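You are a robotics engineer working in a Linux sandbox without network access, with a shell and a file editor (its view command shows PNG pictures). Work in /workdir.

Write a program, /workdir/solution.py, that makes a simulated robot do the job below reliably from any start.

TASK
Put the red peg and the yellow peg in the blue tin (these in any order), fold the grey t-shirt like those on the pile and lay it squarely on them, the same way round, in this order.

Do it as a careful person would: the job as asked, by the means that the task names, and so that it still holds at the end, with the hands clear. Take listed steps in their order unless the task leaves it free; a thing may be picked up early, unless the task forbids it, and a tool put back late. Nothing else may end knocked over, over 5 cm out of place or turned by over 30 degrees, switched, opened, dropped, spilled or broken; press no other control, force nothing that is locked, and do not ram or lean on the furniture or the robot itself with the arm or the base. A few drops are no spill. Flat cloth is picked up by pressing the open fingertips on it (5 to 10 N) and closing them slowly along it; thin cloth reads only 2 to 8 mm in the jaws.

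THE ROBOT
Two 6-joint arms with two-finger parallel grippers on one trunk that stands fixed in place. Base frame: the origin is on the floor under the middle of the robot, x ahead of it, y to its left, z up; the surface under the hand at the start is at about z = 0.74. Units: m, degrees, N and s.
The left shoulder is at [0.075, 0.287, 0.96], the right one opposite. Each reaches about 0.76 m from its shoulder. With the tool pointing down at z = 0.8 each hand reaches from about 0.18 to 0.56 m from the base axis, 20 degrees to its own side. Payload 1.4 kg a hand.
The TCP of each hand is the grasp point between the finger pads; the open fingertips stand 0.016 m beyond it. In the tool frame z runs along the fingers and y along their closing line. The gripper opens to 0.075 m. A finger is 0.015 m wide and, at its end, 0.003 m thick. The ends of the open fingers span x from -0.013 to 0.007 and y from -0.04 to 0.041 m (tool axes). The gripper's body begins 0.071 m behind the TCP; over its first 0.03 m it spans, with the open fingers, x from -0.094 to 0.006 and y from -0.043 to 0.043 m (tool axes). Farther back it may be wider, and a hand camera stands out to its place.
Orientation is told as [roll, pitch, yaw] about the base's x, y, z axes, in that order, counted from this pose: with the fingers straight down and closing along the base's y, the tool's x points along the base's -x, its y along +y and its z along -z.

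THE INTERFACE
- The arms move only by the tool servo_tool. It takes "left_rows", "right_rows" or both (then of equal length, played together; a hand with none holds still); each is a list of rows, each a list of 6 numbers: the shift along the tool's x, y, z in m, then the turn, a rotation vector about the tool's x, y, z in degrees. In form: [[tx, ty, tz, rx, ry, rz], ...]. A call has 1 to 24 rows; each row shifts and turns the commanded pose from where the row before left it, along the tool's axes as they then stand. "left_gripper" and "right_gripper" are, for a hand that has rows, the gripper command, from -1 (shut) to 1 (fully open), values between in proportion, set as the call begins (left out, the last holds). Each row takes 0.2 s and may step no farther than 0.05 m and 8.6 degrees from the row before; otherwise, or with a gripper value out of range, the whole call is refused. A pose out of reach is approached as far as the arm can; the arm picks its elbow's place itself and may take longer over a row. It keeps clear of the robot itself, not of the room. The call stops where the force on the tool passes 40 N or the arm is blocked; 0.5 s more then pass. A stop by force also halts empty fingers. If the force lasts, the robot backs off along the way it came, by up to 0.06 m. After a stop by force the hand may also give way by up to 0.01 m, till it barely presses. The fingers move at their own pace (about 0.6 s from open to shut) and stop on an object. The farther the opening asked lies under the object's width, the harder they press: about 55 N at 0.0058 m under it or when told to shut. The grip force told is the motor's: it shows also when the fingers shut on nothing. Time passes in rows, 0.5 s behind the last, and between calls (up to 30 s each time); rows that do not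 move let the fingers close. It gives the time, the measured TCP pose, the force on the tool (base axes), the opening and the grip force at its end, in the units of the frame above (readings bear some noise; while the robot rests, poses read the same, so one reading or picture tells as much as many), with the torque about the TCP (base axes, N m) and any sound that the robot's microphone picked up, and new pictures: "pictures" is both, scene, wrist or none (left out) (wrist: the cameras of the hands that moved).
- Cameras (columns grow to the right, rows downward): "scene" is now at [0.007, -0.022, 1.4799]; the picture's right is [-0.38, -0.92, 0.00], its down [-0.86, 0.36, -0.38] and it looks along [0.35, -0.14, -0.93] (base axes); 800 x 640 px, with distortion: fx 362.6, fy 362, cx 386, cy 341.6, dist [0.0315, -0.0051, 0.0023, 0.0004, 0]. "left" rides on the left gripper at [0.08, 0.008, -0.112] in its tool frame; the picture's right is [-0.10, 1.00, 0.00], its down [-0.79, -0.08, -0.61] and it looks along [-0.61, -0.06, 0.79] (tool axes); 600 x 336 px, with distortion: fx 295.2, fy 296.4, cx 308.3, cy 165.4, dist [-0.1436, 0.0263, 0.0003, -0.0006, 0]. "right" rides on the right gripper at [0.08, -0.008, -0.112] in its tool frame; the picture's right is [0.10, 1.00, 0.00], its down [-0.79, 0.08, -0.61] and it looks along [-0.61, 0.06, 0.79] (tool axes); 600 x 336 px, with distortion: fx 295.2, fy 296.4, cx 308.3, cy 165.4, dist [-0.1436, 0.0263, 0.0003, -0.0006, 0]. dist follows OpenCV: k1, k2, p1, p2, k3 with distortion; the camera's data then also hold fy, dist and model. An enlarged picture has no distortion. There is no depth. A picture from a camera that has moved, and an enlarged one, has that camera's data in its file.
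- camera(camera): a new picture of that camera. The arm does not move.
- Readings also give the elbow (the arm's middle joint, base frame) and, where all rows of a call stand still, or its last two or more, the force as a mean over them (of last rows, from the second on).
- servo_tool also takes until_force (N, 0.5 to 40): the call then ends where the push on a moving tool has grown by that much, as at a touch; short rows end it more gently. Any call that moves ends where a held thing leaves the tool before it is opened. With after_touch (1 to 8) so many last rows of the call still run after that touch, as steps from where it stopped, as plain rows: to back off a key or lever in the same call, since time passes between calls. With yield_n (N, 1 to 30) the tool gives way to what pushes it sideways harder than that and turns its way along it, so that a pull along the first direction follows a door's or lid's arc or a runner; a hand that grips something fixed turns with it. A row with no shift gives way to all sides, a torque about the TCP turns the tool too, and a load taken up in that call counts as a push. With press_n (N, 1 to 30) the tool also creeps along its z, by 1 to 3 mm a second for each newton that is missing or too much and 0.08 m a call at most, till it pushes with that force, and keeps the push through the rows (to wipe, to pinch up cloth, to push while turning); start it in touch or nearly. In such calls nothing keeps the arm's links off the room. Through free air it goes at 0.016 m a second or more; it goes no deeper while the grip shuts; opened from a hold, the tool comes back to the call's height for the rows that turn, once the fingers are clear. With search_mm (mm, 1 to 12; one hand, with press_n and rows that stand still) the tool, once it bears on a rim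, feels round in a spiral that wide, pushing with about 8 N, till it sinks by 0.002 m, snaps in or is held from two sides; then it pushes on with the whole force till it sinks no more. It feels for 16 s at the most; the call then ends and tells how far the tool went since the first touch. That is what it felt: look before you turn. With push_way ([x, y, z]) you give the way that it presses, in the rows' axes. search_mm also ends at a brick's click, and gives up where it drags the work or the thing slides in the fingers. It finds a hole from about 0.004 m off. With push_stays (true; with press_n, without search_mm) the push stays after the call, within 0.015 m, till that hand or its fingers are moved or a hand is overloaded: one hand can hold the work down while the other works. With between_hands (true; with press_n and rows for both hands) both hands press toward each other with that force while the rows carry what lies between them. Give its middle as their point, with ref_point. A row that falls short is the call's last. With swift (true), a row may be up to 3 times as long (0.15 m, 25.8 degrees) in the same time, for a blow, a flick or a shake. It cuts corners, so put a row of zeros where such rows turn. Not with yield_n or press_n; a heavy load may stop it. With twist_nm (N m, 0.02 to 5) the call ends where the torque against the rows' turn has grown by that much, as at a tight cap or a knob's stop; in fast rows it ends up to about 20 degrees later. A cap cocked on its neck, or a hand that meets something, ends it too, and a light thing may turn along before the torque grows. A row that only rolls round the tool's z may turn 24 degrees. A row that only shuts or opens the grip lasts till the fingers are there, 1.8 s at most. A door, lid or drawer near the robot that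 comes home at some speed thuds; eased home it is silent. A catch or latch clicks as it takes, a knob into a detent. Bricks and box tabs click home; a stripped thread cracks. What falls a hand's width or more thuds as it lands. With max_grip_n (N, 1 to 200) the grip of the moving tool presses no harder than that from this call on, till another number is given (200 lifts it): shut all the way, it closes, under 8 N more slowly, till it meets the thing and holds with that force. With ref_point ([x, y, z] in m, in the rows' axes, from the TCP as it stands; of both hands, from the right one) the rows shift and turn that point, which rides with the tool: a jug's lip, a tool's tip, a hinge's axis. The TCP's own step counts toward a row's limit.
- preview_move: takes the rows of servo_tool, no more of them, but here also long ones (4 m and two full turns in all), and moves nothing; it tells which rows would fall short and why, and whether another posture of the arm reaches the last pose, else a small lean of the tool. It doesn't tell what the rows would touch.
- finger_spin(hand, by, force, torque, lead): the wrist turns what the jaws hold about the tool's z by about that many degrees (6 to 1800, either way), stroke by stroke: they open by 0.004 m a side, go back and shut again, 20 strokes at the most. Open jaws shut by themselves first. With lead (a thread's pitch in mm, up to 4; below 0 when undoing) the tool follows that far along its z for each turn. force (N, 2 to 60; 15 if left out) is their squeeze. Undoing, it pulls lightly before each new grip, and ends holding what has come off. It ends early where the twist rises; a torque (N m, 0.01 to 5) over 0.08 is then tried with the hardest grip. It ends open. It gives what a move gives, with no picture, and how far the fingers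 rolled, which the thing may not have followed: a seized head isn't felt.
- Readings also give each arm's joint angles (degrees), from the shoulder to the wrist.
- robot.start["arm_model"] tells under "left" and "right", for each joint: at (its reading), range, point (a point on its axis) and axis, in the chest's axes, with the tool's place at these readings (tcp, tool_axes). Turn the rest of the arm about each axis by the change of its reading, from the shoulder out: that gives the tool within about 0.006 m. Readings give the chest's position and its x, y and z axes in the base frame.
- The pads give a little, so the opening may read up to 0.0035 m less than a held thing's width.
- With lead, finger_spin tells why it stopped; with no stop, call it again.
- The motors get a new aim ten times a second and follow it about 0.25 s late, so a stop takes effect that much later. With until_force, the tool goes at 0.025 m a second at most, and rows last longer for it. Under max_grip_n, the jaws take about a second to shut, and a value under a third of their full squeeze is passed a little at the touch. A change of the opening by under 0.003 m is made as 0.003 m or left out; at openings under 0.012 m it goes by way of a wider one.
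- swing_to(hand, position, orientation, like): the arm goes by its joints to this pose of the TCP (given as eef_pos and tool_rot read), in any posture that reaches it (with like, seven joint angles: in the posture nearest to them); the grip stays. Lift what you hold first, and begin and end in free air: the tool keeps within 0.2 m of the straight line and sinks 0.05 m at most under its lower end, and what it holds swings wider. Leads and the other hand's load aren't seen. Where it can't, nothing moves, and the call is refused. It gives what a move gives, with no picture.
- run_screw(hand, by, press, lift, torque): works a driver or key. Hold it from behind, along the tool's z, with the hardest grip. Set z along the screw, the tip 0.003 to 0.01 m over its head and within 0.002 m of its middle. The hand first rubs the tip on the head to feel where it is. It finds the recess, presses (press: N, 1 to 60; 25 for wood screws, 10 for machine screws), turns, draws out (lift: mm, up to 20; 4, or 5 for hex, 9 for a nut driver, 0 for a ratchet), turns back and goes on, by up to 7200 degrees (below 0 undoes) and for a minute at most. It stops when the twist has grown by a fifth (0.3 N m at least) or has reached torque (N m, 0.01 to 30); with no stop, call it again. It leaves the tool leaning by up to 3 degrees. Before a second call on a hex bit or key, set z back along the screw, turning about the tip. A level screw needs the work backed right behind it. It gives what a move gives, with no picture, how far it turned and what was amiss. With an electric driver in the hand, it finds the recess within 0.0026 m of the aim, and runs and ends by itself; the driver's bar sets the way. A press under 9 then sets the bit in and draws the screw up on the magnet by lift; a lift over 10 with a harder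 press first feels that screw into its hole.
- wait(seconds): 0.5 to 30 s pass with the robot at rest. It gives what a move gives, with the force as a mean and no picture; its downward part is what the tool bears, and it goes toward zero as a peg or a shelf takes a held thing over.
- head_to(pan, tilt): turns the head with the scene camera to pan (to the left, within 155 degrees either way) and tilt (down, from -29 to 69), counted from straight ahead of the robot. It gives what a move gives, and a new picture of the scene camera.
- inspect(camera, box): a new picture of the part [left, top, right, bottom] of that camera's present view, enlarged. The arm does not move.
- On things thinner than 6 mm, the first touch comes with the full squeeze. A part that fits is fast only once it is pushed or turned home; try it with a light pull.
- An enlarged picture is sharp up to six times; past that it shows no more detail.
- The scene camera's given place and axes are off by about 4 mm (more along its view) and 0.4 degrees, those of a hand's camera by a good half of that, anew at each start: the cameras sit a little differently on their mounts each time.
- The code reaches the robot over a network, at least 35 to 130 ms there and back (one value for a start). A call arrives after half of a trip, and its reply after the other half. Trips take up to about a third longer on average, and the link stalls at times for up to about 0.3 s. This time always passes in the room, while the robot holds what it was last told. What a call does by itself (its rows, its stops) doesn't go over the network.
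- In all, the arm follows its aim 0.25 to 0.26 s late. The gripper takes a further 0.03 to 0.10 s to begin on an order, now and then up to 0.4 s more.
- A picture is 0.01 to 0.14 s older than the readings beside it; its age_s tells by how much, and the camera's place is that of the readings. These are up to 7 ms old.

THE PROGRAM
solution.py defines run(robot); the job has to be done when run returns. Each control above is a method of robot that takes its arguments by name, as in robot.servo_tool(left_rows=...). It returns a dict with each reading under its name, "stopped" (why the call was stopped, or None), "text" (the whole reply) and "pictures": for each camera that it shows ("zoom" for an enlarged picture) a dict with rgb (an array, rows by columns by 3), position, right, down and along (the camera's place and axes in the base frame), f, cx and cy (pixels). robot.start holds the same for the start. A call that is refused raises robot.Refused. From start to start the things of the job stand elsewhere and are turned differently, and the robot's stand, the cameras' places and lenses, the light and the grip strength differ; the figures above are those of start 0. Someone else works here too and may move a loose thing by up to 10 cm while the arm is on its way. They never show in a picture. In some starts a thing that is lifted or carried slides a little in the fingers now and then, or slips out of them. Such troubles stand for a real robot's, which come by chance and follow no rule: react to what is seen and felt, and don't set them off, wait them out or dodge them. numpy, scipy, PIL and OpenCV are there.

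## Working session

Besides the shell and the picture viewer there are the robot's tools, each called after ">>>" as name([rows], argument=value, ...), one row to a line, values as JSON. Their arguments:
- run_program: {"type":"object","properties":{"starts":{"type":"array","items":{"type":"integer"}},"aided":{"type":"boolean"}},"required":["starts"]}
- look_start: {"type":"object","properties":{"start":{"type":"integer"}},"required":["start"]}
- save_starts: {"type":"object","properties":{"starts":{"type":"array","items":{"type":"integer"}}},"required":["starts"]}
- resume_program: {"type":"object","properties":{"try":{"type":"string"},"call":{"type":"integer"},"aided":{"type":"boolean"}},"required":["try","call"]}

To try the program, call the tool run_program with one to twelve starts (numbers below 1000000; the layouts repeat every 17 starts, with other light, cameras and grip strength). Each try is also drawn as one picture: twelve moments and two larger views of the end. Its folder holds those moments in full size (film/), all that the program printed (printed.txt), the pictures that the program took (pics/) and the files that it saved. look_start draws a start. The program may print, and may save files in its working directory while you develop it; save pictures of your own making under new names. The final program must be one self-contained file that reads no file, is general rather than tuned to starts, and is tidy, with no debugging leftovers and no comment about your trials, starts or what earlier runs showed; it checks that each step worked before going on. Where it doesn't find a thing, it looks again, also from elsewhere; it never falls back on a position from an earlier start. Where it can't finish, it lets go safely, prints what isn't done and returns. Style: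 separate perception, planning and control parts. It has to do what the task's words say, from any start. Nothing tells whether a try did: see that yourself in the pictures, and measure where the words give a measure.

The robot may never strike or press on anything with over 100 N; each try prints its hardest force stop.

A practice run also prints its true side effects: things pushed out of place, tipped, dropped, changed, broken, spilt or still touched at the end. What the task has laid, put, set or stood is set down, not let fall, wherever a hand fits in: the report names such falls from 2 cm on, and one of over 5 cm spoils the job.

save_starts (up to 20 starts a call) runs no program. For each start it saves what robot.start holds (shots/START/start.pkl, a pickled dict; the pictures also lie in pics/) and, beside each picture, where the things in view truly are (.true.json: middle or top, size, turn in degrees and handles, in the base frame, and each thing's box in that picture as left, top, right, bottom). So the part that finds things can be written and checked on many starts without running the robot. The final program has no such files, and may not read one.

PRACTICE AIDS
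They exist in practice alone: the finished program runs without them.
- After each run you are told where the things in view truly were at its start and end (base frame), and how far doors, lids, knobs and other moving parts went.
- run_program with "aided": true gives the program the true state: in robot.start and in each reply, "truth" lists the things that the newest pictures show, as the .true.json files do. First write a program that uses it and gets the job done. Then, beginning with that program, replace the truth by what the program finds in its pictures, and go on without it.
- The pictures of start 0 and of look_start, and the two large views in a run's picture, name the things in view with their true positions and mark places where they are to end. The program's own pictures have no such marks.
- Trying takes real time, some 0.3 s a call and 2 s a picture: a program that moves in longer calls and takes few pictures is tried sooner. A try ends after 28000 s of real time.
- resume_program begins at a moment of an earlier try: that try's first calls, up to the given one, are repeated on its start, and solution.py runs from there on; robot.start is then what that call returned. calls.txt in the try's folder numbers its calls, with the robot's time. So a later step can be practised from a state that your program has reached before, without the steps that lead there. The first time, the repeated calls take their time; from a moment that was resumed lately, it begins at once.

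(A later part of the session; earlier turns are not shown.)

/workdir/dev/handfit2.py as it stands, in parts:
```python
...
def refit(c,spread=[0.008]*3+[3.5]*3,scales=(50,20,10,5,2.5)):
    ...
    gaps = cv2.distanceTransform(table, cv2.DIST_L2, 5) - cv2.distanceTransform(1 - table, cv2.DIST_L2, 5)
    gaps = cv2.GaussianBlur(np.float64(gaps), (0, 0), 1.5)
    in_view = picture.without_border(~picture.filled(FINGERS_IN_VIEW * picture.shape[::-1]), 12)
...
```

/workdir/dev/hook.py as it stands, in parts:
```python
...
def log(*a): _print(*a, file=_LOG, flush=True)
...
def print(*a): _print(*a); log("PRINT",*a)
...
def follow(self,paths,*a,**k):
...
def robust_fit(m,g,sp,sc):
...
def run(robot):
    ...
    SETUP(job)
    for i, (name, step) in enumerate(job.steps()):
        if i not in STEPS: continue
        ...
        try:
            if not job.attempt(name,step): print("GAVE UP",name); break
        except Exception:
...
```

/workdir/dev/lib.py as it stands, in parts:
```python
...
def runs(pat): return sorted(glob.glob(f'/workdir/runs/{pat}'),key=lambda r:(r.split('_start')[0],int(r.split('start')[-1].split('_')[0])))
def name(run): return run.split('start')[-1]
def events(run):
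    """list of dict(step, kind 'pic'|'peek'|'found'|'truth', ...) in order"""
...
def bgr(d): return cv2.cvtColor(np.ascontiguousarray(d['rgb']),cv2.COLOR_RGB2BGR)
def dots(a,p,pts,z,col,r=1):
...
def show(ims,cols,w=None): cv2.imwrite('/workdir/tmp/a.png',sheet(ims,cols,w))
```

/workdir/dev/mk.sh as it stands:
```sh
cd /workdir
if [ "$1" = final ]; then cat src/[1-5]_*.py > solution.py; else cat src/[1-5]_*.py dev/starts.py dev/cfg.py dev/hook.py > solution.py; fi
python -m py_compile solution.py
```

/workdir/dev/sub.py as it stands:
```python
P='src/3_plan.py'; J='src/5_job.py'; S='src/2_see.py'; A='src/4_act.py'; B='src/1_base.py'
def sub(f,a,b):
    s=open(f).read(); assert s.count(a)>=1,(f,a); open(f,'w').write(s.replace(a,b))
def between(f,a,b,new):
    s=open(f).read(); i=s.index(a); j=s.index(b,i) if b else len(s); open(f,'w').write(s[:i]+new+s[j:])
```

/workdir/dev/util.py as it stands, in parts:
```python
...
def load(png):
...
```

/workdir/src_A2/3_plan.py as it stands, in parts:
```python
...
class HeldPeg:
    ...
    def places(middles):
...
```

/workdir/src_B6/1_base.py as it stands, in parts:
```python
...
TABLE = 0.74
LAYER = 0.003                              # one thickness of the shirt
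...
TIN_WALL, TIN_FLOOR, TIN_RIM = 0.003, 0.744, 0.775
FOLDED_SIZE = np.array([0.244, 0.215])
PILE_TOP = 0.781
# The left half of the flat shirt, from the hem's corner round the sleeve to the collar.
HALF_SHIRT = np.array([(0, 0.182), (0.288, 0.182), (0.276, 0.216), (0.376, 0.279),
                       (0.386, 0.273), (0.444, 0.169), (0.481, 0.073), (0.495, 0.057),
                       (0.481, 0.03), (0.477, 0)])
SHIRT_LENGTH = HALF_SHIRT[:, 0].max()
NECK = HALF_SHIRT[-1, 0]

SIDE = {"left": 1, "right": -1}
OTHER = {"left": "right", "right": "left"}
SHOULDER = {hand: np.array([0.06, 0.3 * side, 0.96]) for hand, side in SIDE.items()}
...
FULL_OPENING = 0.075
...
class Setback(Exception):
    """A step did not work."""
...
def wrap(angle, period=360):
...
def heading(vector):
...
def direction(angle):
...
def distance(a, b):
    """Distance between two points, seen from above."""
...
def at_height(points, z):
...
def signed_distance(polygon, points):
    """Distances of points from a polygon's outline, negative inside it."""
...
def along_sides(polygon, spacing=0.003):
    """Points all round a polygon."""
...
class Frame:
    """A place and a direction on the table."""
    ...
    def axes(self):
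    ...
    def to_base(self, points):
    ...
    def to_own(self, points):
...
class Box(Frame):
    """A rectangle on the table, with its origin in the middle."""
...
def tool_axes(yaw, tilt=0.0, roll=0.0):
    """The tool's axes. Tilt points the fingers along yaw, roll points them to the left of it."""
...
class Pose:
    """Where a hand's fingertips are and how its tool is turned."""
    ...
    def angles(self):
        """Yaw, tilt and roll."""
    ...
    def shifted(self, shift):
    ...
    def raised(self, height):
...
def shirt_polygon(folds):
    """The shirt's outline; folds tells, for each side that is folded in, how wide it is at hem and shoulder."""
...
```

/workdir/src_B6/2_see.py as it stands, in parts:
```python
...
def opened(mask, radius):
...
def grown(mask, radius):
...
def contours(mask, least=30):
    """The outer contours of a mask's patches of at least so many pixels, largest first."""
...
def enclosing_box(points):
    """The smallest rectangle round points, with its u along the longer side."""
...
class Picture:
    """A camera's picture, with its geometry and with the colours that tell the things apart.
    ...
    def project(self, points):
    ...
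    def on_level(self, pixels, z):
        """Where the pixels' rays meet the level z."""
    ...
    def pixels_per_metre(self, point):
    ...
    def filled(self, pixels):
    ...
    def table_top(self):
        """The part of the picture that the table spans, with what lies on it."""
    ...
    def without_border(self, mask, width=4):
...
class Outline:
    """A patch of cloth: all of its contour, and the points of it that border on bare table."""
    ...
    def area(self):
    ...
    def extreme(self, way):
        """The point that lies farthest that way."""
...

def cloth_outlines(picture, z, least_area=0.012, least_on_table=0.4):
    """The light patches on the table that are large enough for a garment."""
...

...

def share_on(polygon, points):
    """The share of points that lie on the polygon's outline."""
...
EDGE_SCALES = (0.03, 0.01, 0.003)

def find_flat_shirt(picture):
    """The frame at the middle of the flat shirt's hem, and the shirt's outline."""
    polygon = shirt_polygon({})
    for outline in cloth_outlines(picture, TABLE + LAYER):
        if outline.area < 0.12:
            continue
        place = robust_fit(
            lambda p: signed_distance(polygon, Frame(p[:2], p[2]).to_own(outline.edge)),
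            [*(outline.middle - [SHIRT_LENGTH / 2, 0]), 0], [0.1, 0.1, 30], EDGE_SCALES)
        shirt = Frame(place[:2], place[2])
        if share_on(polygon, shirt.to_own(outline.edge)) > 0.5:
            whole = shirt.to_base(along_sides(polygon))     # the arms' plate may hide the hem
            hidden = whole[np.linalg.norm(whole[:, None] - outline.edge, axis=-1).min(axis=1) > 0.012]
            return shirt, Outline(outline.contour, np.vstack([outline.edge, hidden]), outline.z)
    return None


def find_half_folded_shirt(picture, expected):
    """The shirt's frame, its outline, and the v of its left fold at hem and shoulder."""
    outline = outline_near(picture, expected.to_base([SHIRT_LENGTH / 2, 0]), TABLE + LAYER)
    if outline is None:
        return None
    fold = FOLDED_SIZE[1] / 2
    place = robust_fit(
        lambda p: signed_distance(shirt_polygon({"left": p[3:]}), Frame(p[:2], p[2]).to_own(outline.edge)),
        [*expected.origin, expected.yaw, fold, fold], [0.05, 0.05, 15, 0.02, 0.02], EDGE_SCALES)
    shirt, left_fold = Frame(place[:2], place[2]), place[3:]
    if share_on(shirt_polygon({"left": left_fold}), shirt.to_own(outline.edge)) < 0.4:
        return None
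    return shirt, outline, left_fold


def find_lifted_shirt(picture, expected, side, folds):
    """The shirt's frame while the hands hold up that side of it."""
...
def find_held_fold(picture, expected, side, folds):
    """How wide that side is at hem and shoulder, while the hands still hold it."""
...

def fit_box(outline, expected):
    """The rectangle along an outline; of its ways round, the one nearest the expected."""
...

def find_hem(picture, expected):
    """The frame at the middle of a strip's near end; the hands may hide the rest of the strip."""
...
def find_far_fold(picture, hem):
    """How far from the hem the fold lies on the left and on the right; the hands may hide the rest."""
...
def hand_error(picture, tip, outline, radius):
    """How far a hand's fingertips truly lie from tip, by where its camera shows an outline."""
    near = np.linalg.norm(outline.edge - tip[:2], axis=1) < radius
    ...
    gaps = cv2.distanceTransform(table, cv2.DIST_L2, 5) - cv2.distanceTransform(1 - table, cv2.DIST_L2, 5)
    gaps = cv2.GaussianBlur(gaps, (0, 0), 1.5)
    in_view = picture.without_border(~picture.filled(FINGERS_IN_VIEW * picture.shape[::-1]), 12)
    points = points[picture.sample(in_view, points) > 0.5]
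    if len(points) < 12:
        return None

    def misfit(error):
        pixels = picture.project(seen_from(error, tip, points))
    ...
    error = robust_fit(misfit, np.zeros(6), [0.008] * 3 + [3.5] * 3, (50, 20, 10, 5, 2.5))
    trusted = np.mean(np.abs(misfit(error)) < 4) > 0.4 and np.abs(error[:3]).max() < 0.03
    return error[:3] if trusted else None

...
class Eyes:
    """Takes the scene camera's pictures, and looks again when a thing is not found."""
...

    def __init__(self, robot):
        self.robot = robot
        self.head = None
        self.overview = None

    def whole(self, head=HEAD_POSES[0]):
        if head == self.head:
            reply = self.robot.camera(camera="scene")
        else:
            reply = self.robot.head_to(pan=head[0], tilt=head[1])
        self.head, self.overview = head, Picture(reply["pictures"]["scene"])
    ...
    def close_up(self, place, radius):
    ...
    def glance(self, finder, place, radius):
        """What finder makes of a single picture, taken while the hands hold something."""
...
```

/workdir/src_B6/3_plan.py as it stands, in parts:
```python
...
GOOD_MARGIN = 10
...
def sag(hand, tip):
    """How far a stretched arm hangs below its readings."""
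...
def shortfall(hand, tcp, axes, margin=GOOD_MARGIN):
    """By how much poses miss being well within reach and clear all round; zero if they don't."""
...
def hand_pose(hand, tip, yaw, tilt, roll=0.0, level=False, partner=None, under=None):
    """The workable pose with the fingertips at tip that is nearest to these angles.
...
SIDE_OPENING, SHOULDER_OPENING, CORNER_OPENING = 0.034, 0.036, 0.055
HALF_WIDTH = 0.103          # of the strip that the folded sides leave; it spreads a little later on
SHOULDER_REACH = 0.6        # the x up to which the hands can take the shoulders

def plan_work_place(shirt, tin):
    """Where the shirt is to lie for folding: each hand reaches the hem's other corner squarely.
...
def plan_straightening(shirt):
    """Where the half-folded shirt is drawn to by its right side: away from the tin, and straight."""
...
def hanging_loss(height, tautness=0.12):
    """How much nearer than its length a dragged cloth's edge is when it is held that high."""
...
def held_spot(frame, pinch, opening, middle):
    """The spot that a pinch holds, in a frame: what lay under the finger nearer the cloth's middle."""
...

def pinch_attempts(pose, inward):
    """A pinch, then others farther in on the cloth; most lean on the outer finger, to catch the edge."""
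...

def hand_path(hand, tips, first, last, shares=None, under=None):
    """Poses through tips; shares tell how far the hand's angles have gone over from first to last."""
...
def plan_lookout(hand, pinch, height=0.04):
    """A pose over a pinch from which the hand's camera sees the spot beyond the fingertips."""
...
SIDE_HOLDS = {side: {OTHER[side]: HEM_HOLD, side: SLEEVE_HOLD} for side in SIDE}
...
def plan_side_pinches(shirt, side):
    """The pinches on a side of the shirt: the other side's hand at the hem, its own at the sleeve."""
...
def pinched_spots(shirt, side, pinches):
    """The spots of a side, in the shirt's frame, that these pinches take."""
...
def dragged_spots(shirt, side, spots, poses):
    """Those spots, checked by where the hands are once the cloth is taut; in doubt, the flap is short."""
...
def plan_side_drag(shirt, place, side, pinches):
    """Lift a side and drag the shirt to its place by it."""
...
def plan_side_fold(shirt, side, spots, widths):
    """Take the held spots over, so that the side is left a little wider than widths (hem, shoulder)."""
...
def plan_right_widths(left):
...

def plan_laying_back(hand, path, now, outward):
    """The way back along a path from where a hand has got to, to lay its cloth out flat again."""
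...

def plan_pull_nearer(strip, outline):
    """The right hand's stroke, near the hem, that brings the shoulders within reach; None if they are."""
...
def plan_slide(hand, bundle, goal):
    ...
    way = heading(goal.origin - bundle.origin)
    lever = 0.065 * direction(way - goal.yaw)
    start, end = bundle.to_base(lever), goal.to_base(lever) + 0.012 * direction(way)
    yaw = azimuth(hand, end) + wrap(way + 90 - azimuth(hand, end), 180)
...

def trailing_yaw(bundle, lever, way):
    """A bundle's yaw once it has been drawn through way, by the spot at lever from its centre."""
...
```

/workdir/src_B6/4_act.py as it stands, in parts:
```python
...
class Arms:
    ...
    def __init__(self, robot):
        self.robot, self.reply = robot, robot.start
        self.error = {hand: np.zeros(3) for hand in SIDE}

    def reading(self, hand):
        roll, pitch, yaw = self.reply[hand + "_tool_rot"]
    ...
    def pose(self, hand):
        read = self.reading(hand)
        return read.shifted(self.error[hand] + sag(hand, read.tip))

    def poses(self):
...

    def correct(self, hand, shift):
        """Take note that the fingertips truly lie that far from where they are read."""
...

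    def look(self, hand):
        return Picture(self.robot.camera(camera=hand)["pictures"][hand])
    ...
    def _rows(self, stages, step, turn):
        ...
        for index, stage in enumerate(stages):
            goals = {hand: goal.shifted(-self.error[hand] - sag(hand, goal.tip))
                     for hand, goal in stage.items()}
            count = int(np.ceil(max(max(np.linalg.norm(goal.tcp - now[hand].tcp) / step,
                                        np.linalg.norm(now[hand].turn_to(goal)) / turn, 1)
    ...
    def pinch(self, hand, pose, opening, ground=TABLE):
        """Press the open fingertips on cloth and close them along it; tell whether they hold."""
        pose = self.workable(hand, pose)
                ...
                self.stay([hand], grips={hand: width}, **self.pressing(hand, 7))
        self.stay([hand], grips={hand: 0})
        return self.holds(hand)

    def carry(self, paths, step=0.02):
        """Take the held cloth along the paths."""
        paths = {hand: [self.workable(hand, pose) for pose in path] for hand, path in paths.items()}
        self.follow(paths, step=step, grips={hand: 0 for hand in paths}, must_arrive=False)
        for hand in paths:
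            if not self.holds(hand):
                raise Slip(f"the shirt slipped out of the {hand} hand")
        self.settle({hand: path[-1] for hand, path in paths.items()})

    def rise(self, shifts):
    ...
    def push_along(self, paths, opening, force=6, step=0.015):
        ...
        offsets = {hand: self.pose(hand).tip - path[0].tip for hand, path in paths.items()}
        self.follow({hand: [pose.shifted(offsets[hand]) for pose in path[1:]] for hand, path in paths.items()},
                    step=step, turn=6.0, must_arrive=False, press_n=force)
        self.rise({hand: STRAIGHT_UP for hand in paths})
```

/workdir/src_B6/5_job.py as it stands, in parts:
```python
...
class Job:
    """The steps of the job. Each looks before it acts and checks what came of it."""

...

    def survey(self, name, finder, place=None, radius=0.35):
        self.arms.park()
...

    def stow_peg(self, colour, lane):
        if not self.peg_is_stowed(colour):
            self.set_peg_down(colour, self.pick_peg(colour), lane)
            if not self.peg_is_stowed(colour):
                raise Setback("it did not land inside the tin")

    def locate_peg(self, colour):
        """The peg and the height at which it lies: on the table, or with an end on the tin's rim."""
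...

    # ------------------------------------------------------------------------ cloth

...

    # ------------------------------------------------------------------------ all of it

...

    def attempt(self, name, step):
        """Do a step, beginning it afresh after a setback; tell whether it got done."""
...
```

```bash
cd /workdir && python - <<'E'
exec(open('dev/sub.py').read())
# ---- perception
sub(S,'''    gaps = cv2.GaussianBlur(gaps, (0, 0), 1.5)''','''    gaps = cv2.GaussianBlur(np.float64(gaps), (0, 0), 1.5)''')
sub(S,'''    """How far a hand's fingertips truly lie from tip, by where its camera shows an outline."""''',
'''    """How a hand is truly shifted and turned from its reading, by where its camera shows an outline."""''')
sub(S,'''    if len(points) < 12:
        return None

    def misfit(error):''','''    if len(points) < 8:
        return None

    def misfit(error):''')
sub(S,'''    trusted = np.mean(np.abs(misfit(error)) < 4) > 0.4 and np.abs(error[:3]).max() < 0.03
    return error[:3] if trusted else None''','''    trusted = np.mean(np.abs(misfit(error)) < 4) > 0.5 and np.abs(error[:3]).max() < 0.045
    return error if trusted else None''')
between(S,'def cloth_outlines','def share_on','''def cloth_mask(picture, unit):
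    """What is light and without colour on the table."""
    weight = np.float32(picture.table)
    blur = (int(0.3 * unit) | 1,) * 2
    table_brightness = cv2.blur(picture.brightness * weight, blur) / (cv2.blur(weight, blur) + 1e-6)
    dark = opened(~picture.table & (picture.brightness < table_brightness), 0.012 * unit)
    coloured = grown(opened(np.any(list(picture.masks.values()), axis=0), 0.002 * unit), 2)
    return picture.table_top() & ~picture.table & ~grown(dark, 2) & ~coloured


def cloth_outlines(picture, z, without=None, pieces=False):
    """The garments on the table, largest first; with pieces, also such parts of them as are in view."""
    unit = picture.pixels_per_metre(np.array([0.45, -0.2, TABLE]))
    cloth = cloth_mask(picture, unit)
    if without is not None:
        cloth &= ~grown(picture.filled(picture.project(at_height(without.contour, without.z))), 0.002 * unit)
    inner = picture.without_border(np.ones(picture.shape, bool))
    bordering = inner & grown(picture.table, 2) & ~grown(~picture.table_top(), 0.004 * unit)
    outlines = []
    for contour in contours(opened(cloth, 0.004 * unit), least=(0.001 if pieces else 0.012) * unit ** 2):
        columns, rows = contour[::max(1, int(0.003 * unit))].T
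        on_table = bordering[rows, columns]
        if on_table.mean() > (0.05 if pieces else 0.4) and (pieces or inner[rows, columns].all()):
            points = picture.on_level(np.c_[columns, rows], z)
            outlines.append(Outline(points, points[on_table], z))
    return sorted(outlines, key=lambda outline: -outline.area)


def cloth_edges(picture, z):
    """The points where cloth borders on bare table, also where the arms cut it up in the picture."""
    return np.vstack([np.zeros((0, 2))] + [outline.edge for outline in cloth_outlines(picture, z, pieces=True)])


def find_shirt(picture, z=TABLE + LAYER, pile=None):
    """The outline of the shirt, however far it is folded; pile is the pile's outline, once known."""
    return next(iter(cloth_outlines(picture, z, pile)), None)


def folds_made(outline):
    """How many of its three folds the shirt has had, by its area."""
    return int(np.argmin(np.abs(np.log(outline.area / np.array([0.2, 0.145, 0.099, 0.053])))))


''')
between(S,'def find_flat_shirt','def find_lifted_shirt','''def find_flat_shirt(picture):
    """The frame at the middle of the flat shirt's hem, and the shirt's outline."""
    polygon, outline = shirt_polygon({}), find_shirt(picture)
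    if outline is None:
        return None
    place = robust_fit(lambda p: signed_distance(polygon, Frame(p[:2], p[2]).to_own(outline.edge)),
                       [*(outline.middle - [SHIRT_LENGTH / 2, 0]), 0], [0.1, 0.1, 30], EDGE_SCALES)
    shirt = Frame(place[:2], place[2])
    if share_on(polygon, shirt.to_own(outline.edge)) < 0.4:
        return None
    whole = shirt.to_base(along_sides(polygon))     # the arms' plate may hide the hem
    hidden = whole[np.linalg.norm(whole[:, None] - outline.edge, axis=-1).min(axis=1) > 0.012]
    return shirt, Outline(outline.contour, np.vstack([outline.edge, hidden]), outline.z)


def find_half_folded_shirt(picture, expected):
    """The shirt's frame, its outline, and the v of its left fold at hem and shoulder."""
    outline = find_shirt(picture)
    if outline is None:
        return None
    place = robust_fit(
        lambda p: signed_distance(shirt_polygon({"left": p[3:]}), Frame(p[:2], p[2]).to_own(outline.edge)),
        [*expected.origin, expected.yaw, HALF_WIDTH, HALF_WIDTH], [0.05, 0.05, 15, 0.02, 0.02], EDGE_SCALES)
    shirt, left_fold = Frame(place[:2], place[2]), place[3:]
    if share_on(shirt_polygon({"left": left_fold}), shirt.to_own(outline.edge)) < 0.4:
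        return None
    return shirt, outline, left_fold


''')
between(S,'def fit_box','def find_hem','''def fit_box(outline, yaw, size):
    """The rectangle along an outline; of its ways round, the one most like that yaw and size."""
    rough = enclosing_box(outline.contour)
    ways = ((wrap(rough.yaw - yaw, 180), rough.size), (wrap(rough.yaw + 90 - yaw, 180), rough.size[::-1]))
    turn, _ = min(ways, key=lambda way: (way[0] / 30) ** 2 + (distance(way[1], size) / 0.025) ** 2)
    place = robust_fit(lambda p: signed_distance(Box(p[:2], p[2], p[3:]).polygon, outline.edge),
                       [*outline.middle, yaw + turn, *size], [0.05, 0.05, 20, 0.03, 0.03], (0.03, 0.012, 0.005))
    return Box(place[:2], place[2], place[3:])


def find_pile(picture, shirt_at):
    """The rectangle and the outline of the pile, which is apart from the shirt being folded."""
    piles = []
    for outline in cloth_outlines(picture, PILE_TOP - 0.008):
        if signed_distance(outline.contour, shirt_at)[0] < 0:
            continue
        box = fit_box(outline, 0, FOLDED_SIZE)
        if np.abs(box.size - FOLDED_SIZE).max() < 0.035 and share_on(box.polygon, outline.edge) > 0.4:
            middle = box.to_base([(FOLDED_SIZE[0] - box.size[0]) / 3, 0])   # its collar end slopes away
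            piles.append((Box(middle, box.yaw, FOLDED_SIZE), outline))
    return min(piles, key=lambda pile: distance(pile[0].origin, shirt_at), default=None)


def find_trailing_corner(picture, expected, pull):
    """The corner of a bundle that is being drawn along pull; the hand may hide the rest."""
    points = cloth_edges(picture, TABLE + 2 * LAYER)
    points = points[np.linalg.norm(points - expected, axis=1) < 0.12]
    if len(points) < 20:
        return None
    corner = Outline(points, points, TABLE).extreme(-pull)
    return corner if distance(corner, expected) < 0.08 else None


def find_overhang(picture, pile):
    """How far cloth reaches beyond the pile's edges."""
    gaps = signed_distance(pile.polygon, cloth_edges(picture, PILE_TOP))
    gaps = gaps[gaps < 0.25]
    return float(np.percentile(gaps, 98)) if len(gaps) > 50 else None


''')
sub(B,'''FOLDED_SIZE = np.array([0.244, 0.215])
''','''FOLDED_SIZE = np.array([0.244, 0.215])
HALF_WIDTH = 0.103                         # of the strip that the folded sides leave; it spreads a little
''')
sub(B,'''NECK = HALF_SHIRT[-1, 0]
''','''STRIP_SIZE = np.array([HALF_SHIRT[-1, 0], 2 * HALF_WIDTH])
''')
sub(P,'''HALF_WIDTH = 0.103          # of the strip that the folded sides leave; it spreads a little later on
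''','')
# ---- planning
between(P,'def pinch_attempts','def hand_path','''def leant(pinch, inward, lean):
    """The pinch, leant on the finger that is farther from the cloth's middle."""
    yaw, tilt, roll = pinch.angles
    return Pose(pinch.tip, tool_axes(yaw, tilt, roll + lean * np.sign(direction(yaw + 90) @ inward[:2])))


''')
between(P,'def plan_laying_back','def plan_pull_nearer','''def nearest_on(path, pose):
    return int(np.argmin([np.linalg.norm(waypoint.tip - pose.tip) for waypoint in path]))


def plan_laying_back(hand, path, now, outward):
    """The way back along a path from where a hand has got to, to lay its cloth out flat again."""
    back = path[:nearest_on(path, now)][::-1] or [now]
    tip = back[-1].tip[:2] + hanging_loss(max(0, back[-1].tip[2] - TABLE)) * outward
    return back + [hand_pose(hand, at_height(tip, TABLE + 0.012), *back[-1].angles[:2])]


''')
sub(P,'''    lever = 0.065 * direction(way - goal.yaw)
''','''    lever = np.clip(0.66 - distance(goal.origin, SHOULDER[hand]), 0.035, 0.065) * direction(way - goal.yaw)
''')
between(P,'def trailing_yaw',None,'''def plan_place_beside(pile):
    """Where the bundle's diagonal is in line with the pile's."""
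    return Box(pile.to_base(FOLDED_SIZE + 0.012), pile.yaw, FOLDED_SIZE)


class DrawingOn:
    """Draw the bundle onto the pile by its near corner, and steer it so that it comes to trail square."""

    HAND = "right"
    STATIONS = ((0.21, 0.054), (0.105, 0.085), (0.035, 0.085))  # the way left, and the height over the pile
    CLIMBING_TURN = -4                                          # as the bundle rides up the pile's corner

    def __init__(self, bundle, outline, pile):
        outward = direction(heading(bundle.corner((-1, -1)) - bundle.origin))
        self.pinch = edge_pinch(self.HAND, outline.extreme(outward), outward, 10)
        held = held_spot(bundle, self.pinch, CORNER_OPENING, bundle.origin)
        self.lever = held - bundle.to_own(outline.middle)
        self.diagonal = bundle.to_own(outline.extreme(-outward)) - held
        self.inertia = (bundle.size ** 2).sum() / 12 + self.lever @ self.lever
        self.end = pile.to_base(held - [(pile.size[0] - bundle.size[0]) / 4, 0.01])
        self.pull = direction(pile.yaw + heading(self.lever))
        self.angles = (heading(self.pull) + 90, 25, 8)
        self.wanted_yaw = pile.yaw - self.CLIMBING_TURN
        self.held = Frame(bundle.to_base(held), bundle.yaw)     # the held spot, with the bundle's yaw

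    def trailed(self, way):
        """The bundle's yaw once the held spot has gone on through these places."""
        yaw = self.held.yaw
        for step in np.repeat(np.diff([self.held.origin, *way], axis=0) / 10, 10, axis=0):
            arm = Frame(np.zeros(2), yaw).to_base(self.lever)
            yaw += np.degrees((arm[0] * step[1] - arm[1] * step[0]) / self.inertia)
        return yaw

    @property
    def trailing_corner(self):
        return self.held.to_base(self.diagonal)

    def observe(self, corner):
        self.held = Frame(self.held.origin, heading(corner - self.held.origin) - heading(self.diagonal))

    def lift(self):
        tip = at_height(self.pinch.tip[:2] + 0.02 * self.pull, PILE_TOP + 0.022)
        return hand_path(self.HAND, [tip], self.pinch.angles, self.angles, [0.2])

    def steer(self, way_left, height):
        """On to a station, as far to one side as it takes for the bundle to arrive square."""
        lane, room = Frame(self.end, heading(self.pull)), min(0.04, 0.012 + way_left / 5)
        place = min((lane.to_base([-way_left, aside]) for aside in np.linspace(-room, room, 21)),
                    key=lambda place: abs(wrap(self.trailed([place, self.end]) - self.wanted_yaw)))
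        self.held = Frame(place, self.trailed([place]))
        return hand_path(self.HAND, [at_height(place, PILE_TOP + height)], self.pinch.angles, self.angles,
                         [0.85 - 2 * way_left])

    def lay_down(self):
        tips = [at_height(self.end + ahead * self.pull, PILE_TOP + height) for ahead, height in ((-0.01, 0.07), (0.003, 0.02))]
        return hand_path(self.HAND, tips, self.pinch.angles, self.angles, [0.85, 1])
''')
# ---- control
between(A,'    def __init__(self, robot):','    def reading','''    def __init__(self, robot):
        self.robot, self.reply = robot, robot.start
        self.error, self.skew = {}, {}      # how each hand is truly shifted and turned from its reading
        self.forget_errors()

    def forget_errors(self):
        for hand in SIDE:
            self.error[hand], self.skew[hand] = np.zeros(3), np.eye(3)

''')
sub(A,'''        return read.shifted(self.error[hand] + sag(hand, read.tip))
''','''        return Pose(read.tip + self.error[hand] + sag(hand, read.tip), self.skew[hand] @ read.axes)

    def as_read(self, hand, pose):
        return Pose(pose.tip - self.error[hand] - sag(hand, pose.tip), self.skew[hand].T @ pose.axes)
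''')
between(A,'    def correct','    def look','''    def correct(self, hand, error):
        """Take note that the hand is truly off its reading by error (shift, then turn)."""
        self.error[hand] = error[:3] - sag(hand, self.reading(hand).tip)
        self.skew[hand] = Rotation.from_rotvec(error[3:], degrees=True).as_matrix()

    def workable(self, hand, pose):
        """The pose, leant as far as it takes to stay within reach with the readings' error."""
        read = self.as_read(hand, pose)
        read = read.raised(pose.tip[2] - read.tip[2])
        if shortfall(hand, read.tcp, read.axes, GOOD_MARGIN - 3) < 1:
            return pose
        return Pose(pose.tip, self.skew[hand] @ hand_pose(hand, read.tip, *read.angles, level=True).axes)

''')
sub(A,'''            goals = {hand: goal.shifted(-self.error[hand] - sag(hand, goal.tip))
                     for hand, goal in stage.items()}
''','''            goals = {hand: self.as_read(hand, goal) for hand, goal in stage.items()}
''')
sub(A,'''        self.error = {hand: np.zeros(3) for hand in SIDE}
        away =''','''        self.forget_errors()
        away =''')
sub(A,'''        """Press the open fingertips on cloth and close them along it; tell whether they hold."""''','''        """Press the open fingertips on cloth and close them along it."""''')
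sub(A,'''        self.stay([hand], grips={hand: 0})
        return self.holds(hand)
''','''        self.stay([hand], grips={hand: 0})

    def pinch_edge(self, hand, pose, opening, inward, thickness):
        """Pinch till all layers are held: deeper in after a miss, farther out after a thin hold."""
        for lean in (1.5, 3.5, -1):
            self.pinch(hand, leant(pose, inward, lean), opening)
            if self.holds(hand) and self.opening(hand) > thickness:
                return
            pose = pose.shifted((-0.004 if self.holds(hand) else 0.003) * inward)
        if not self.holds(hand):
            raise Setback(f"the {hand} hand got no hold of the shirt")
''')
sub(A,'''        self.follow({hand: [pose.shifted(offsets[hand]) for pose in path[1:]] for hand, path in paths.items()},
                    step=step, turn=6.0, must_arrive=False, press_n=force)
''','''        pressing = self.pressing(*paths, force) if len(paths) == 1 else {"press_n": force}
        self.follow({hand: [pose.shifted(offsets[hand]) for pose in path[1:]] for hand, path in paths.items()},
                    step=step, turn=6.0, must_arrive=False, **pressing)
''')
# ---- job
between(J,'    """The steps of the job.','    def survey','''    """The steps of the job. Each has a test, which looks, and an action, which is done till the test is met."""

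    PEG_HAND = "left"

    def __init__(self, robot):
        self.arms, self.eyes, self.refusal = Arms(robot), Eyes(robot), robot.Refused
        self.tin = None             # the inside of the tin
        self.shirt = None           # the frame at the shirt's hem, while its sides are folded
        self.folds = {}             # how wide each side that is folded in is, at hem and shoulder
        self.bundle = None          # the shirt's rectangle after that, with u towards the collar
        self.outline = None         # and its outline
        self.pile = None
        self.pile_outline = None

''')
between(J,'    def stow_peg','    def locate_peg','''    def stow_peg(self, colour, lane):
        self.set_peg_down(colour, self.pick_peg(colour), lane)

''')
between(J,'    # ------------------------------------------------------------------------ cloth','    # ------------------------------------------------------------------------ all of it','''    # ------------------------------------------------------------------------ folding

    def take_hold(self, pinches, opening, outline, radius, thickness=0.0014):
        """Pinch the cloth at these poses, after setting each hand right by what its camera shows."""
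        arms = self.arms
        for hand, pose in pinches.items():
            arms.travel({hand: plan_lookout(hand, pose)}, grips={hand: opening})
            error = hand_error(arms.look(hand), arms.reading(hand).tip, outline, radius)
            if error is None:
                raise Setback("the shirt is not where it was seen")
            arms.correct(hand, error)
            inward = at_height(direction(heading(outline.middle - pose.tip[:2])), 0)
            arms.pinch_edge(hand, pose, opening, inward, thickness)

    def carry_together(self, paths, outward, came_by=None, step=0.02, falls_over=False):
        """Carry cloth with both hands. If one loses it, the other lays it out flat again; but on the
        latter half of a way on which it falls over by itself, the other goes on alone."""
        arms = self.arms
        try:
            arms.carry(paths, step)
        except Slip:
            for hand in filter(arms.holds, SIDE):
                arms.let_go({OTHER[hand]: STRAIGHT_UP})
                reached = nearest_on(paths[hand], arms.pose(hand))
                if falls_over and reached >= len(paths[hand]) // 2:
                    return arms.carry({hand: paths[hand][reached:]}, step)
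                way = came_by[hand] + paths[hand] if came_by else [arms.pose(hand)]
                arms.carry({hand: plan_laying_back(hand, way, arms.pose(hand), outward)})
            raise

    def draw_in(self, hands, inward, excess_in, place, radius):
        """Draw a laid flap over till its fold is in line; excess_in tells from a picture how far it isn't."""
        for _ in range(2):
            excess = self.eyes.glance(excess_in, place, radius)
            if excess is None or max(excess) < 0.004 or not all(map(self.arms.holds, hands)):
                return
            with suppress(Slip):
                self.arms.carry(plan_drawing_in(self.arms.poses(), inward, dict(zip(hands, excess))))

    def has_sides_in(self, count):
        middle = self.shirt and self.shirt.to_base([SHIRT_LENGTH / 2, 0])
        self.outline = self.survey("shirt", find_shirt, middle, 0.42)
        return folds_made(self.outline) >= count

    def fold_side(self, side, outline, place, widths):
        """Drag the shirt to place by a side, and fold that in till it is that wide at hem and shoulder."""
        arms, outward = self.arms, SIDE[side] * place.axes[1]
        middle = place.to_base([SHIRT_LENGTH / 2, 0])
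        pinches = plan_side_pinches(self.shirt, side)
        self.take_hold(pinches, SIDE_OPENING, outline, 0.4)
        spots, drag = pinched_spots(self.shirt, side, pinches), plan_side_drag(self.shirt, place, side, pinches)
        self.shirt = place
        self.carry_together(drag, outward)
        seen = self.eyes.glance(lambda picture: find_lifted_shirt(picture, place, side, self.folds), middle, 0.38)
        if seen is not None:
            self.shirt, spots = seen, dragged_spots(seen, side, spots, arms.poses())
        over = plan_side_fold(self.shirt, side, spots, widths)
        self.carry_together(over, outward, {hand: path[-1:] for hand, path in drag.items()}, falls_over=True)

        def excess_in(picture):
            held = find_held_fold(picture, self.shirt, side, {**self.folds, side: widths})
            return None if held is None else held - widths

        self.draw_in(SIDE_HOLDS[side], -outward, excess_in, middle, 0.38)
        arms.let_go({side: at_height(-0.03 * outward, 0.003), OTHER[side]: at_height(-0.015 * outward, 0.006)})

    def fold_left_side(self):
        self.shirt, outline = self.survey("flat shirt", find_flat_shirt, self.outline.middle, 0.4)
        self.fold_side("left", outline, plan_work_place(self.shirt, self.tin), np.full(2, HALF_WIDTH))

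    def fold_right_side(self):
        self.shirt, outline, self.folds["left"] = self.survey(
            "half-folded shirt", lambda picture: find_half_folded_shirt(picture, self.shirt), self.outline.middle, 0.38)
        self.fold_side("right", outline, plan_straightening(self.shirt), plan_right_widths(self.folds["left"]))

    def locate_pile(self):
        def finder(picture):
            return find_pile(picture, self.outline.middle)

        rough = self.pile or self.survey("pile", finder)[0]
        self.pile, self.pile_outline = self.survey("pile", finder, rough.origin, 0.28)

    def locate_shirt(self, place, radius, z):
        self.outline = self.survey("shirt", lambda picture: find_shirt(picture, z, self.pile_outline), place, radius)

    def has_shoulders_over(self):
        if self.pile is None:
            self.locate_pile()
        self.locate_shirt(self.outline.middle, 0.36, TABLE + 2 * LAYER)
        done = folds_made(self.outline) == 3
        self.bundle = fit_box(self.outline, 180, FOLDED_SIZE) if done else fit_box(self.outline, 0, STRIP_SIZE)
        return done

    def fold_shoulders_over(self):
        """Fold the shoulders onto the hem; while they are out of reach, slide the strip nearer instead."""
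        stroke = plan_pull_nearer(self.bundle, self.outline)
        if stroke is not None:
            return self.arms.push_along(stroke, FULL_OPENING, force=6, step=0.009)
        fold = ShoulderFold(self.bundle, self.outline)
        self.take_hold(fold.pinches, SHOULDER_OPENING, self.outline, 0.25)
        lift, expected, away = fold.lift(), fold.hem_when_lifted(), fold.lane.axes[0]
        self.carry_together(lift, away, {hand: [pose] for hand, pose in fold.pinches.items()}, 0.025)
        hem = self.eyes.glance(lambda picture: find_hem(picture, expected), expected.to_base([0.05, 0]), 0.2) or expected
        PEEK(self, "hanging", expected.to_base([0.42, 0]), 0.33, {})
        self.carry_together(fold.over(hem), away, lift, 0.025, falls_over=True)

        def excess_in(picture):
            ends = find_far_fold(picture, hem)
            return None if ends is None else ends - fold.LENGTH

        self.draw_in(SIDE, -hem.axes[0], excess_in, hem.to_base([fold.LENGTH / 2, 0]), 0.25)
        self.arms.let_go({hand: at_height(-0.04 * hem.axes[0], 0.003) for hand in SIDE})

    # ------------------------------------------------------------------------ onto the pile

    def locate_bundle(self):
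        self.locate_shirt(self.bundle.origin, 0.28, TABLE + 3 * LAYER)
        self.bundle = fit_box(self.outline, self.bundle.yaw, FOLDED_SIZE)

    def lies_like_pile(self):
        self.locate_bundle()
        return abs(wrap(self.pile.yaw - self.bundle.yaw)) < 15

    def turn_round(self):
        """Turn the bundle on the table by up to a good quarter turn, with both hands pressed on it."""
        bundle = self.bundle
        turn = wrap(self.pile.yaw - bundle.yaw)
        goal = Box(np.array([0.43, -0.06]), bundle.yaw + turn / np.ceil(abs(turn) / 110), bundle.size)
        self.bundle = Box(goal.origin, (bundle.yaw + goal.yaw) / 2, bundle.size)    # should the stroke be cut short
        self.arms.push_along(plan_turning_stroke(bundle, goal), 0.04)
        self.bundle = goal

    def lies_beside_pile(self):
        self.locate_bundle()
        if distance(self.bundle.origin, self.pile.origin) > 0.4:
            self.locate_pile()
        return distance(self.bundle.origin, plan_place_beside(self.pile).origin) < 0.03

    def slide_beside_pile(self):
        bundle, self.bundle = self.bundle, plan_place_beside(self.pile)
        self.arms.push_along(plan_slide("right", bundle, self.bundle), 0.04, force=7, step=0.009)

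    def lies_on_pile(self):
        return self.survey("pile", lambda picture: find_overhang(picture, self.pile), self.pile.origin, 0.36) < 0.03

    def draw_onto_pile(self):
        self.locate_bundle()
        drawing = DrawingOn(self.bundle, self.outline, self.pile)
        hand, arms = drawing.HAND, self.arms
        self.take_hold({hand: drawing.pinch}, CORNER_OPENING, self.outline, 0.2, thickness=0.003)
        arms.carry({hand: drawing.lift() + drawing.steer(*drawing.STATIONS[0])}, step=0.015)
        for station in drawing.STATIONS[1:]:
            expected = drawing.trailing_corner
            corner = self.eyes.glance(lambda picture: find_trailing_corner(picture, expected, drawing.pull), expected, 0.25)
            NOTE("trail", expected=expected, corner=corner, yaw=drawing.held.yaw - self.pile.yaw, held=drawing.held.origin, hand=arms.pose(hand).tip)
            if corner is not None:
                drawing.observe(corner)
            NOTE("seen", yaw=drawing.held.yaw - self.pile.yaw)
            arms.carry({hand: drawing.steer(*station)}, step=0.015)
        arms.carry({hand: drawing.lay_down()}, step=0.015)
        NOTE("end", yaw=drawing.trailed([drawing.end]) - self.pile.yaw)
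        arms.let_go({hand: at_height(0.017 * drawing.pull, 0.008)}, opening=0.028)

''')
between(J,'    def attempt',None,'''    def attempt(self, name, is_done, action):
        """Do a step till its test is met, beginning it afresh after a setback; tell whether it got done."""
        for tries_left in range(6, -1, -1):
            try:
                if is_done():
                    return True
                if tries_left:
                    action()
            except (Setback, self.refusal) as setback:
                print(f"While trying to {name}: {setback}.")
                self.make_safe()
        return False

    def steps(self):
        return (("put the red peg in the tin", lambda: self.peg_is_stowed("red"), lambda: self.stow_peg("red", 1)),
                ("put the yellow peg in the tin", lambda: self.peg_is_stowed("yellow"), lambda: self.stow_peg("yellow", -1)),
                ("fold the shirt's left side in", lambda: self.has_sides_in(1), self.fold_left_side),
                ("fold its right side in", lambda: self.has_sides_in(2), self.fold_right_side),
                ("fold its shoulders over", self.has_shoulders_over, self.fold_shoulders_over),
                ("turn it round", self.lies_like_pile, self.turn_round),
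                ("bring it beside the pile", self.lies_beside_pile, self.slide_beside_pile),
                ("lay it squarely on the pile", self.lies_on_pile, self.draw_onto_pile))


def run(robot):
    job = Job(robot)
    steps = job.steps()
    for index, step in enumerate(steps):
        if not job.attempt(*step):
            print(f"Not done: {'; '.join(name for name, _, _ in steps[index:])}.")
            return
''')
sub('dev/hook.py','for i, (name, step) in enumerate(job.steps()):','for i, (name, *step) in enumerate(job.steps()):')
sub('dev/hook.py','job.attempt(name,step)','job.attempt(name,*step)')
E
grep -n "NECK\|outline_near\|find_bundle\|last_seen\|pinch_attempts" src/*.py
cat > dev/cfg.py <<'E'

TRACE="find_shirt find_flat_shirt find_half_folded_shirt find_lifted_shirt find_held_fold dragged_spots fit_box find_pile find_hem find_far_fold plan_work_place tin_from_hand peg_in_hand find_overhang"
WATCH=("grey t-shirt","folded grey t-shirt")
STEPS=range(8)
V={}
ORDER=[0,12,39,8, 4,22,36,7, 5,17,2,24]
def SETUP(job): pass
def FINISH(job): job.pile and job.eyes.close_up(job.pile.origin,0.28)
def plain(v):
    if isinstance(v,dict): return {k:plain(x) for k,x in v.items()}
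    if isinstance(v,Frame): return (*np.round(v.origin,4).tolist(),round(float(v.yaw),2))
    if isinstance(v,Pose): return (*np.round(v.tip,4).tolist(),*np.round(v.angles,1).tolist())
    if isinstance(v,np.ndarray): return np.round(v,4).tolist()
    if isinstance(v,(tuple,list)): return [plain(x) for x in v]
    if isinstance(v,(np.floating,float)): return round(float(v),4)
    return v
def NOTE(name,**info): log("NOTE",repr(dict(name=name,**plain(info))))
def PEEK(job,name,place,radius,info):
    job.eyes.close_up(place,radius); n=job.arms.robot.n
    log("PEEK",repr(dict(name=name,call=n,**plain(info),pose={h:plain(job.arms.pose(h)) for h in SIDE},w={h:job.arms.opening(h) for h in SIDE})))
E
cat >> dev/lib.py <<'E'
def outline_near(picture, places, z):
    outlines=[o for o in cloth_outlines(picture,z) if signed_distance(o.contour,places).min()<0.05]
    return min(outlines,key=lambda o:np.linalg.norm(o.middle-np.reshape(places,(-1,2)),axis=1).min(),default=None)
E
```

```text
(no output)
```

```bash
cd /workdir && cat > dev/shirts.py <<'E'
exec(open('/workdir/dev/lib.py').read())
from multiprocessing import Pool
def one(r):
    o=name(r).rjust(3); pile=None; ev=events(r)
    pe=[e for e in ev if e['found'] and e['found'][0].startswith('find_pile') and 'None' not in e['found'][0]]
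    if pe: pile=find_pile(Picture(load(pe[-1]['file'])),np.array([0.45,0]))
    first=[e for e in ev if e['cam']=='scene'][0]
    for e in [first]+[e for e in ev if e['found'] and re.match('find_(flat|half|bundle)',e['found'][0])]:
        p=Picture(load(e['file'])); s=find_shirt(p,TABLE+0.005,pile[1] if pile and e['step'] in '4567' else None)
        o+=f" {e['step']}{e['cam'][0]}:"+('NONE' if s is None else f"{s.area*1000:.0f}/{len(s.edge)/len(s.contour)*10:.0f}")
    if pile: o+=f" over {find_overhang(Picture(load([e for e in ev if e['cam']=='zoom'][-1]['file'])),pile[0])}"[:12]+f" pileshare {share_on(fit_box(pile[1],0,FOLDED_SIZE).polygon,pile[1].edge):.2f} {fit_box(pile[1],0,FOLDED_SIZE).size}"
    return o
with Pool(2) as P: print(*P.map(one,runs(sys.argv[1])),sep='\n')
E
python dev/shirts.py '044_start*'; python dev/shirts.py '045_start*'
```

```text
  0 0s:207/7 2s:207/7 2z:198/7 3z:145/10 4z:101/10 4z:90/8 5z:53/10 5z:52/10 5z:52/10 6z:52/10 6z:53/10 6z:53/10 7z:53/10 over 0.2133 pileshare 0.93 [0.227 0.209]
  2 0s:194/10 2s:195/10 2z:195/10 3z:146/10 4z:97/10 4z:86/8 5z:55/10 5z:54/10 5z:52/10 6z:52/10 6z:54/10 6z:54/10 7z:54/10 over 0.0188 pileshare 0.93 [0.225 0.206]
  4 0s:203/7 2s:201/7 2z:190/8 3z:146/9 4z:101/10 4z:93/8 5z:54/10 5z:54/10 5z:53/10 6z:53/10 6z:55/10 6z:54/10 7z:54/10 over 0.1310 pileshare 0.95 [0.22  0.212]
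  5 0s:205/7 2s:204/7 2z:198/7 3z:146/10 4z:96/10 4z:86/8 5z:51/10 5z:50/10 5z:50/10 6z:50/10 6z:49/10 7z:49/10 over 0.1451 pileshare 0.95 [0.225 0.21 ]
  7 0s:200/7 2s:200/7 2z:200/7 3z:140/9 4z:95/10 4z:83/8 4z:86/7 5z:49/10 5z:50/10 5z:48/10 6z:48/10 6z:48/10 7z:48/10 over 0.0059 pileshare 0.94 [0.223 0.205]
  8 0s:189/10 2s:189/10 2z:189/10 3z:144/10 4z:96/10 4z:77/8 5z:53/10 5z:53/10 5z:51/10 6z:51/10 6z:50/10 6z:50/10 7z:49/10 over 0.0079 pileshare 0.93 [0.222 0.201]
 12 0s:203/7 2s:203/7 2z:187/8 3z:142/10 4z:98/10 4z:91/8 5z:52/10 5z:51/10 5z:49/10 6z:49/10 6z:49/10 7z:49/10 over 0.2363 pileshare 0.91 [0.22  0.206]
 17 0s:207/7 2s:207/7 2z:199/7 3z:144/10 4z:97/10 4z:86/8 5z:50/10 5z:49/10 5z:49/10 6z:49/10 6z:50/10 6z:50/10 7z:50/10 over 0.2127 pileshare 0.93 [0.227 0.208]
 22 0s:204/7 2s:205/7 2z:197/7 3z:141/10 4z:94/10 4z:82/8 5z:51/10 5z:49/10 5z:49/10 6z:49/10 6z:48/10 7z:48/10 over 0.1472 pileshare 0.94 [0.225 0.211]
 24 0s:204/7 2s:205/7 2z:204/7 3z:144/9 4z:98/10 4z:84/8 4z:83/7 5z:53/10 5z:53/10 5z:51/10 6z:51/10 6z:52/10 7z:52/10 over 0.0154 pileshare 0.91 [0.228 0.209]
 36 0s:190/10 2s:190/10 2z:191/10 3z:144/10 4z:96/10 4z:89/8 5z:52/10 5z:52/10 5z:50/10 5z:50/10 6z:50/10 6z:51/10 7z:51/10 over 0.0176 pileshare 0.94 [0.223 0.205]
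 39 0s:206/7 2s:206/7 2z:198/7 3z:146/10 4z:95/10 4z:89/8 5z:50/10 5z:50/10 5z:49/10 6z:49/10 6z:49/10 7z:49/10 over 0.1485 pileshare 0.93 [0.224 0.209]
  0 0s:207/7 2s:207/7 2z:198/7 3z:146/10 4z:100/10 4z:88/8 5z:50/10 5z:51/10 5z:50/10 6z:50/10 6z:52/10 7z:52/10 over 0.2107 pileshare 0.93 [0.227 0.209]
  2 0s:194/10 2s:194/10 2z:195/10 3z:143/10 4z:95/10 4z:83/8 5z:55/10 5z:55/10 5z:54/10 6z:54/10 6z:NONE 6s:54/10 6s:54/10 6s:54/10 6z:NONE 6s:54/10 6s:54/10 6s:54/10 6z:NONE 6s:54/10 6s:54/10 6s:54/10 over 0.2453 pileshare 0.93 [0.226 0.206]
  4 0s:202/7 2s:201/7 2z:189/8 3z:142/9 4z:94/10 4z:83/8 4z:52/10 4z:35/10 4s:50/8 4s:93/6 4s:50/8 4z:35/10 4s:51/8 4s:93/6 4s:50/8
  5 0s:205/7 2s:204/7 2z:198/7 3z:142/10 4z:93/10 4z:81/8 5z:50/10 5z:50/10 5z:49/10 6z:49/10 6z:50/10 6z:50/10 7z:50/10 over 0.1478 pileshare 0.94 [0.224 0.21 ]
  7 0s:200/7 2s:200/7 2z:199/7 3z:142/9 4z:96/10 4z:87/8 5z:52/10 5z:51/10 5z:49/10 6z:49/10 6z:51/10 7z:51/10 over 0.0302 pileshare 0.94 [0.222 0.205]
  8 0s:189/10 2s:189/10 2z:189/10 3z:143/10 4z:95/10 4z:76/8 5z:50/10 5z:50/10 5z:49/10 6z:49/10 6z:49/10 7z:49/10 over 0.0387 pileshare 0.94 [0.222 0.201]
 12 0s:203/7 2s:203/7 2z:187/8 3z:144/10 4z:99/10 4z:91/8 5z:48/10 5z:50/10 5z:49/10 6z:49/10 6z:51/10 7z:51/10 over 0.2331 pileshare 0.91 [0.218 0.206]
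 17 0s:207/7 2s:207/7 2z:199/7 3z:146/10 4z:100/10 4z:88/8 5z:53/10 5z:52/10 5z:50/10 6z:50/10 6z:52/10 7z:52/10 over 0.2138 pileshare 0.94 [0.227 0.208]
 22 0s:204/7 2s:204/7 2z:197/7 3z:144/10 4z:97/10 4z:84/8 5z:50/10 5z:50/10 5z:50/10 6z:50/10 6z:51/10 6z:51/10 7z:51/10 over 0.1503 pileshare 0.94 [0.225 0.211]
 24 0s:204/7 2s:205/7 2z:203/7 3z:144/9 4z:96/10 4z:86/8 4z:84/7 5z:51/10 5z:50/10 5z:48/10 6z:48/10 6z:50/10 7z:50/10 over 0.0960 pileshare 0.94 [0.226 0.209]
 36 0s:190/10 2s:190/10 2z:191/10 3z:139/10 4z:93/10 4z:82/8 5z:49/10 5z:50/9 5z:49/10 5z:49/10 6z:49/10 6z:50/10 6z:50/10 7z:50/10 over 0.0145 pileshare 0.93 [0.223 0.205]
 39 0s:206/7 2s:206/7 2z:198/7 3z:145/10 4z:98/10 4z:88/8 5z:53/10 5z:53/10 5z:52/10 6z:52/10 6z:53/10 6z:53/10 7z:53/10 over 0.1489 pileshare 0.94 [0.224 0.209]
```

```bash
cd /workdir && python - <<'E'
exec(open('dev/sub.py').read())
between(S,'def folds_made','def share_on','''def folds_made(outline):
    """How many of its three folds the shirt has had."""
    if enclosing_box(outline.contour).size[0] < 0.7 * SHIRT_LENGTH:
        return 3
    return int(np.argmin(np.abs(outline.area - np.array([0.195, 0.145, 0.099]))))


''')
between(S,'def find_overhang','def find_hem','''def find_overhang(picture, pile):
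    """How far the garments on and beside the pile reach beyond its edges."""
    outlines = [outline for outline in cloth_outlines(picture, PILE_TOP) if distance(outline.middle, pile.origin) < 0.45]
    if not any(distance(outline.middle, pile.origin) < 0.2 for outline in outlines):
        return None
    return float(np.percentile(signed_distance(pile.polygon, np.vstack([outline.edge for outline in outlines])), 98))


''')
sub(S,'FOLDED_SIZE).max() < 0.035 and','FOLDED_SIZE).max() < 0.045 and')
sub(J,'''self.pile.origin, 0.36) < 0.03''','''self.pile.to_base([0.1, 0.1]), 0.42) < 0.03''')
E
python dev/shirts.py '045_start*' | grep -o "^...\|over.*"| paste - -;  python - <<'E'
exec(open('/workdir/dev/lib.py').read())
ims=[]
for s in ('0','5','24'):
    r=runs('045_start'+s)[0]; ev=events(r)
    for e in ([e for e in ev if e['cam']=='zoom'][-1],[e for e in ev if e['cam']=='scene'][0]):
        d=load(e['file']); p=Picture(d); a=bgr(d)
        for o in cloth_outlines(p,PILE_TOP,pieces=True): dots(a,p,o.contour,o.z,(0,0,255)); dots(a,p,o.edge,o.z,(0,255,255))
        ims.append(a)
show(ims,3,520)
E
```

```text
  0	over 0.0195 pileshare 0.93 [0.227 0.209]
  2	over None pileshare 0.93 [0.226 0.206]
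  4	  5
over 0.0174 pileshare 0.94 [0.224 0.21 ]	  7
over 0.0302 pileshare 0.94 [0.222 0.205]	  8
over 0.0387 pileshare 0.94 [0.222 0.201]	 12
over 0.0690 pileshare 0.91 [0.218 0.206]	 17
over 0.0164 pileshare 0.94 [0.227 0.208]	 22
over 0.0209 pileshare 0.94 [0.225 0.211]	 24
over 0.0238 pileshare 0.94 [0.226 0.209]	 36
over 0.0145 pileshare 0.93 [0.223 0.205]	 39
over 0.0200 pileshare 0.94 [0.224 0.209]	
```

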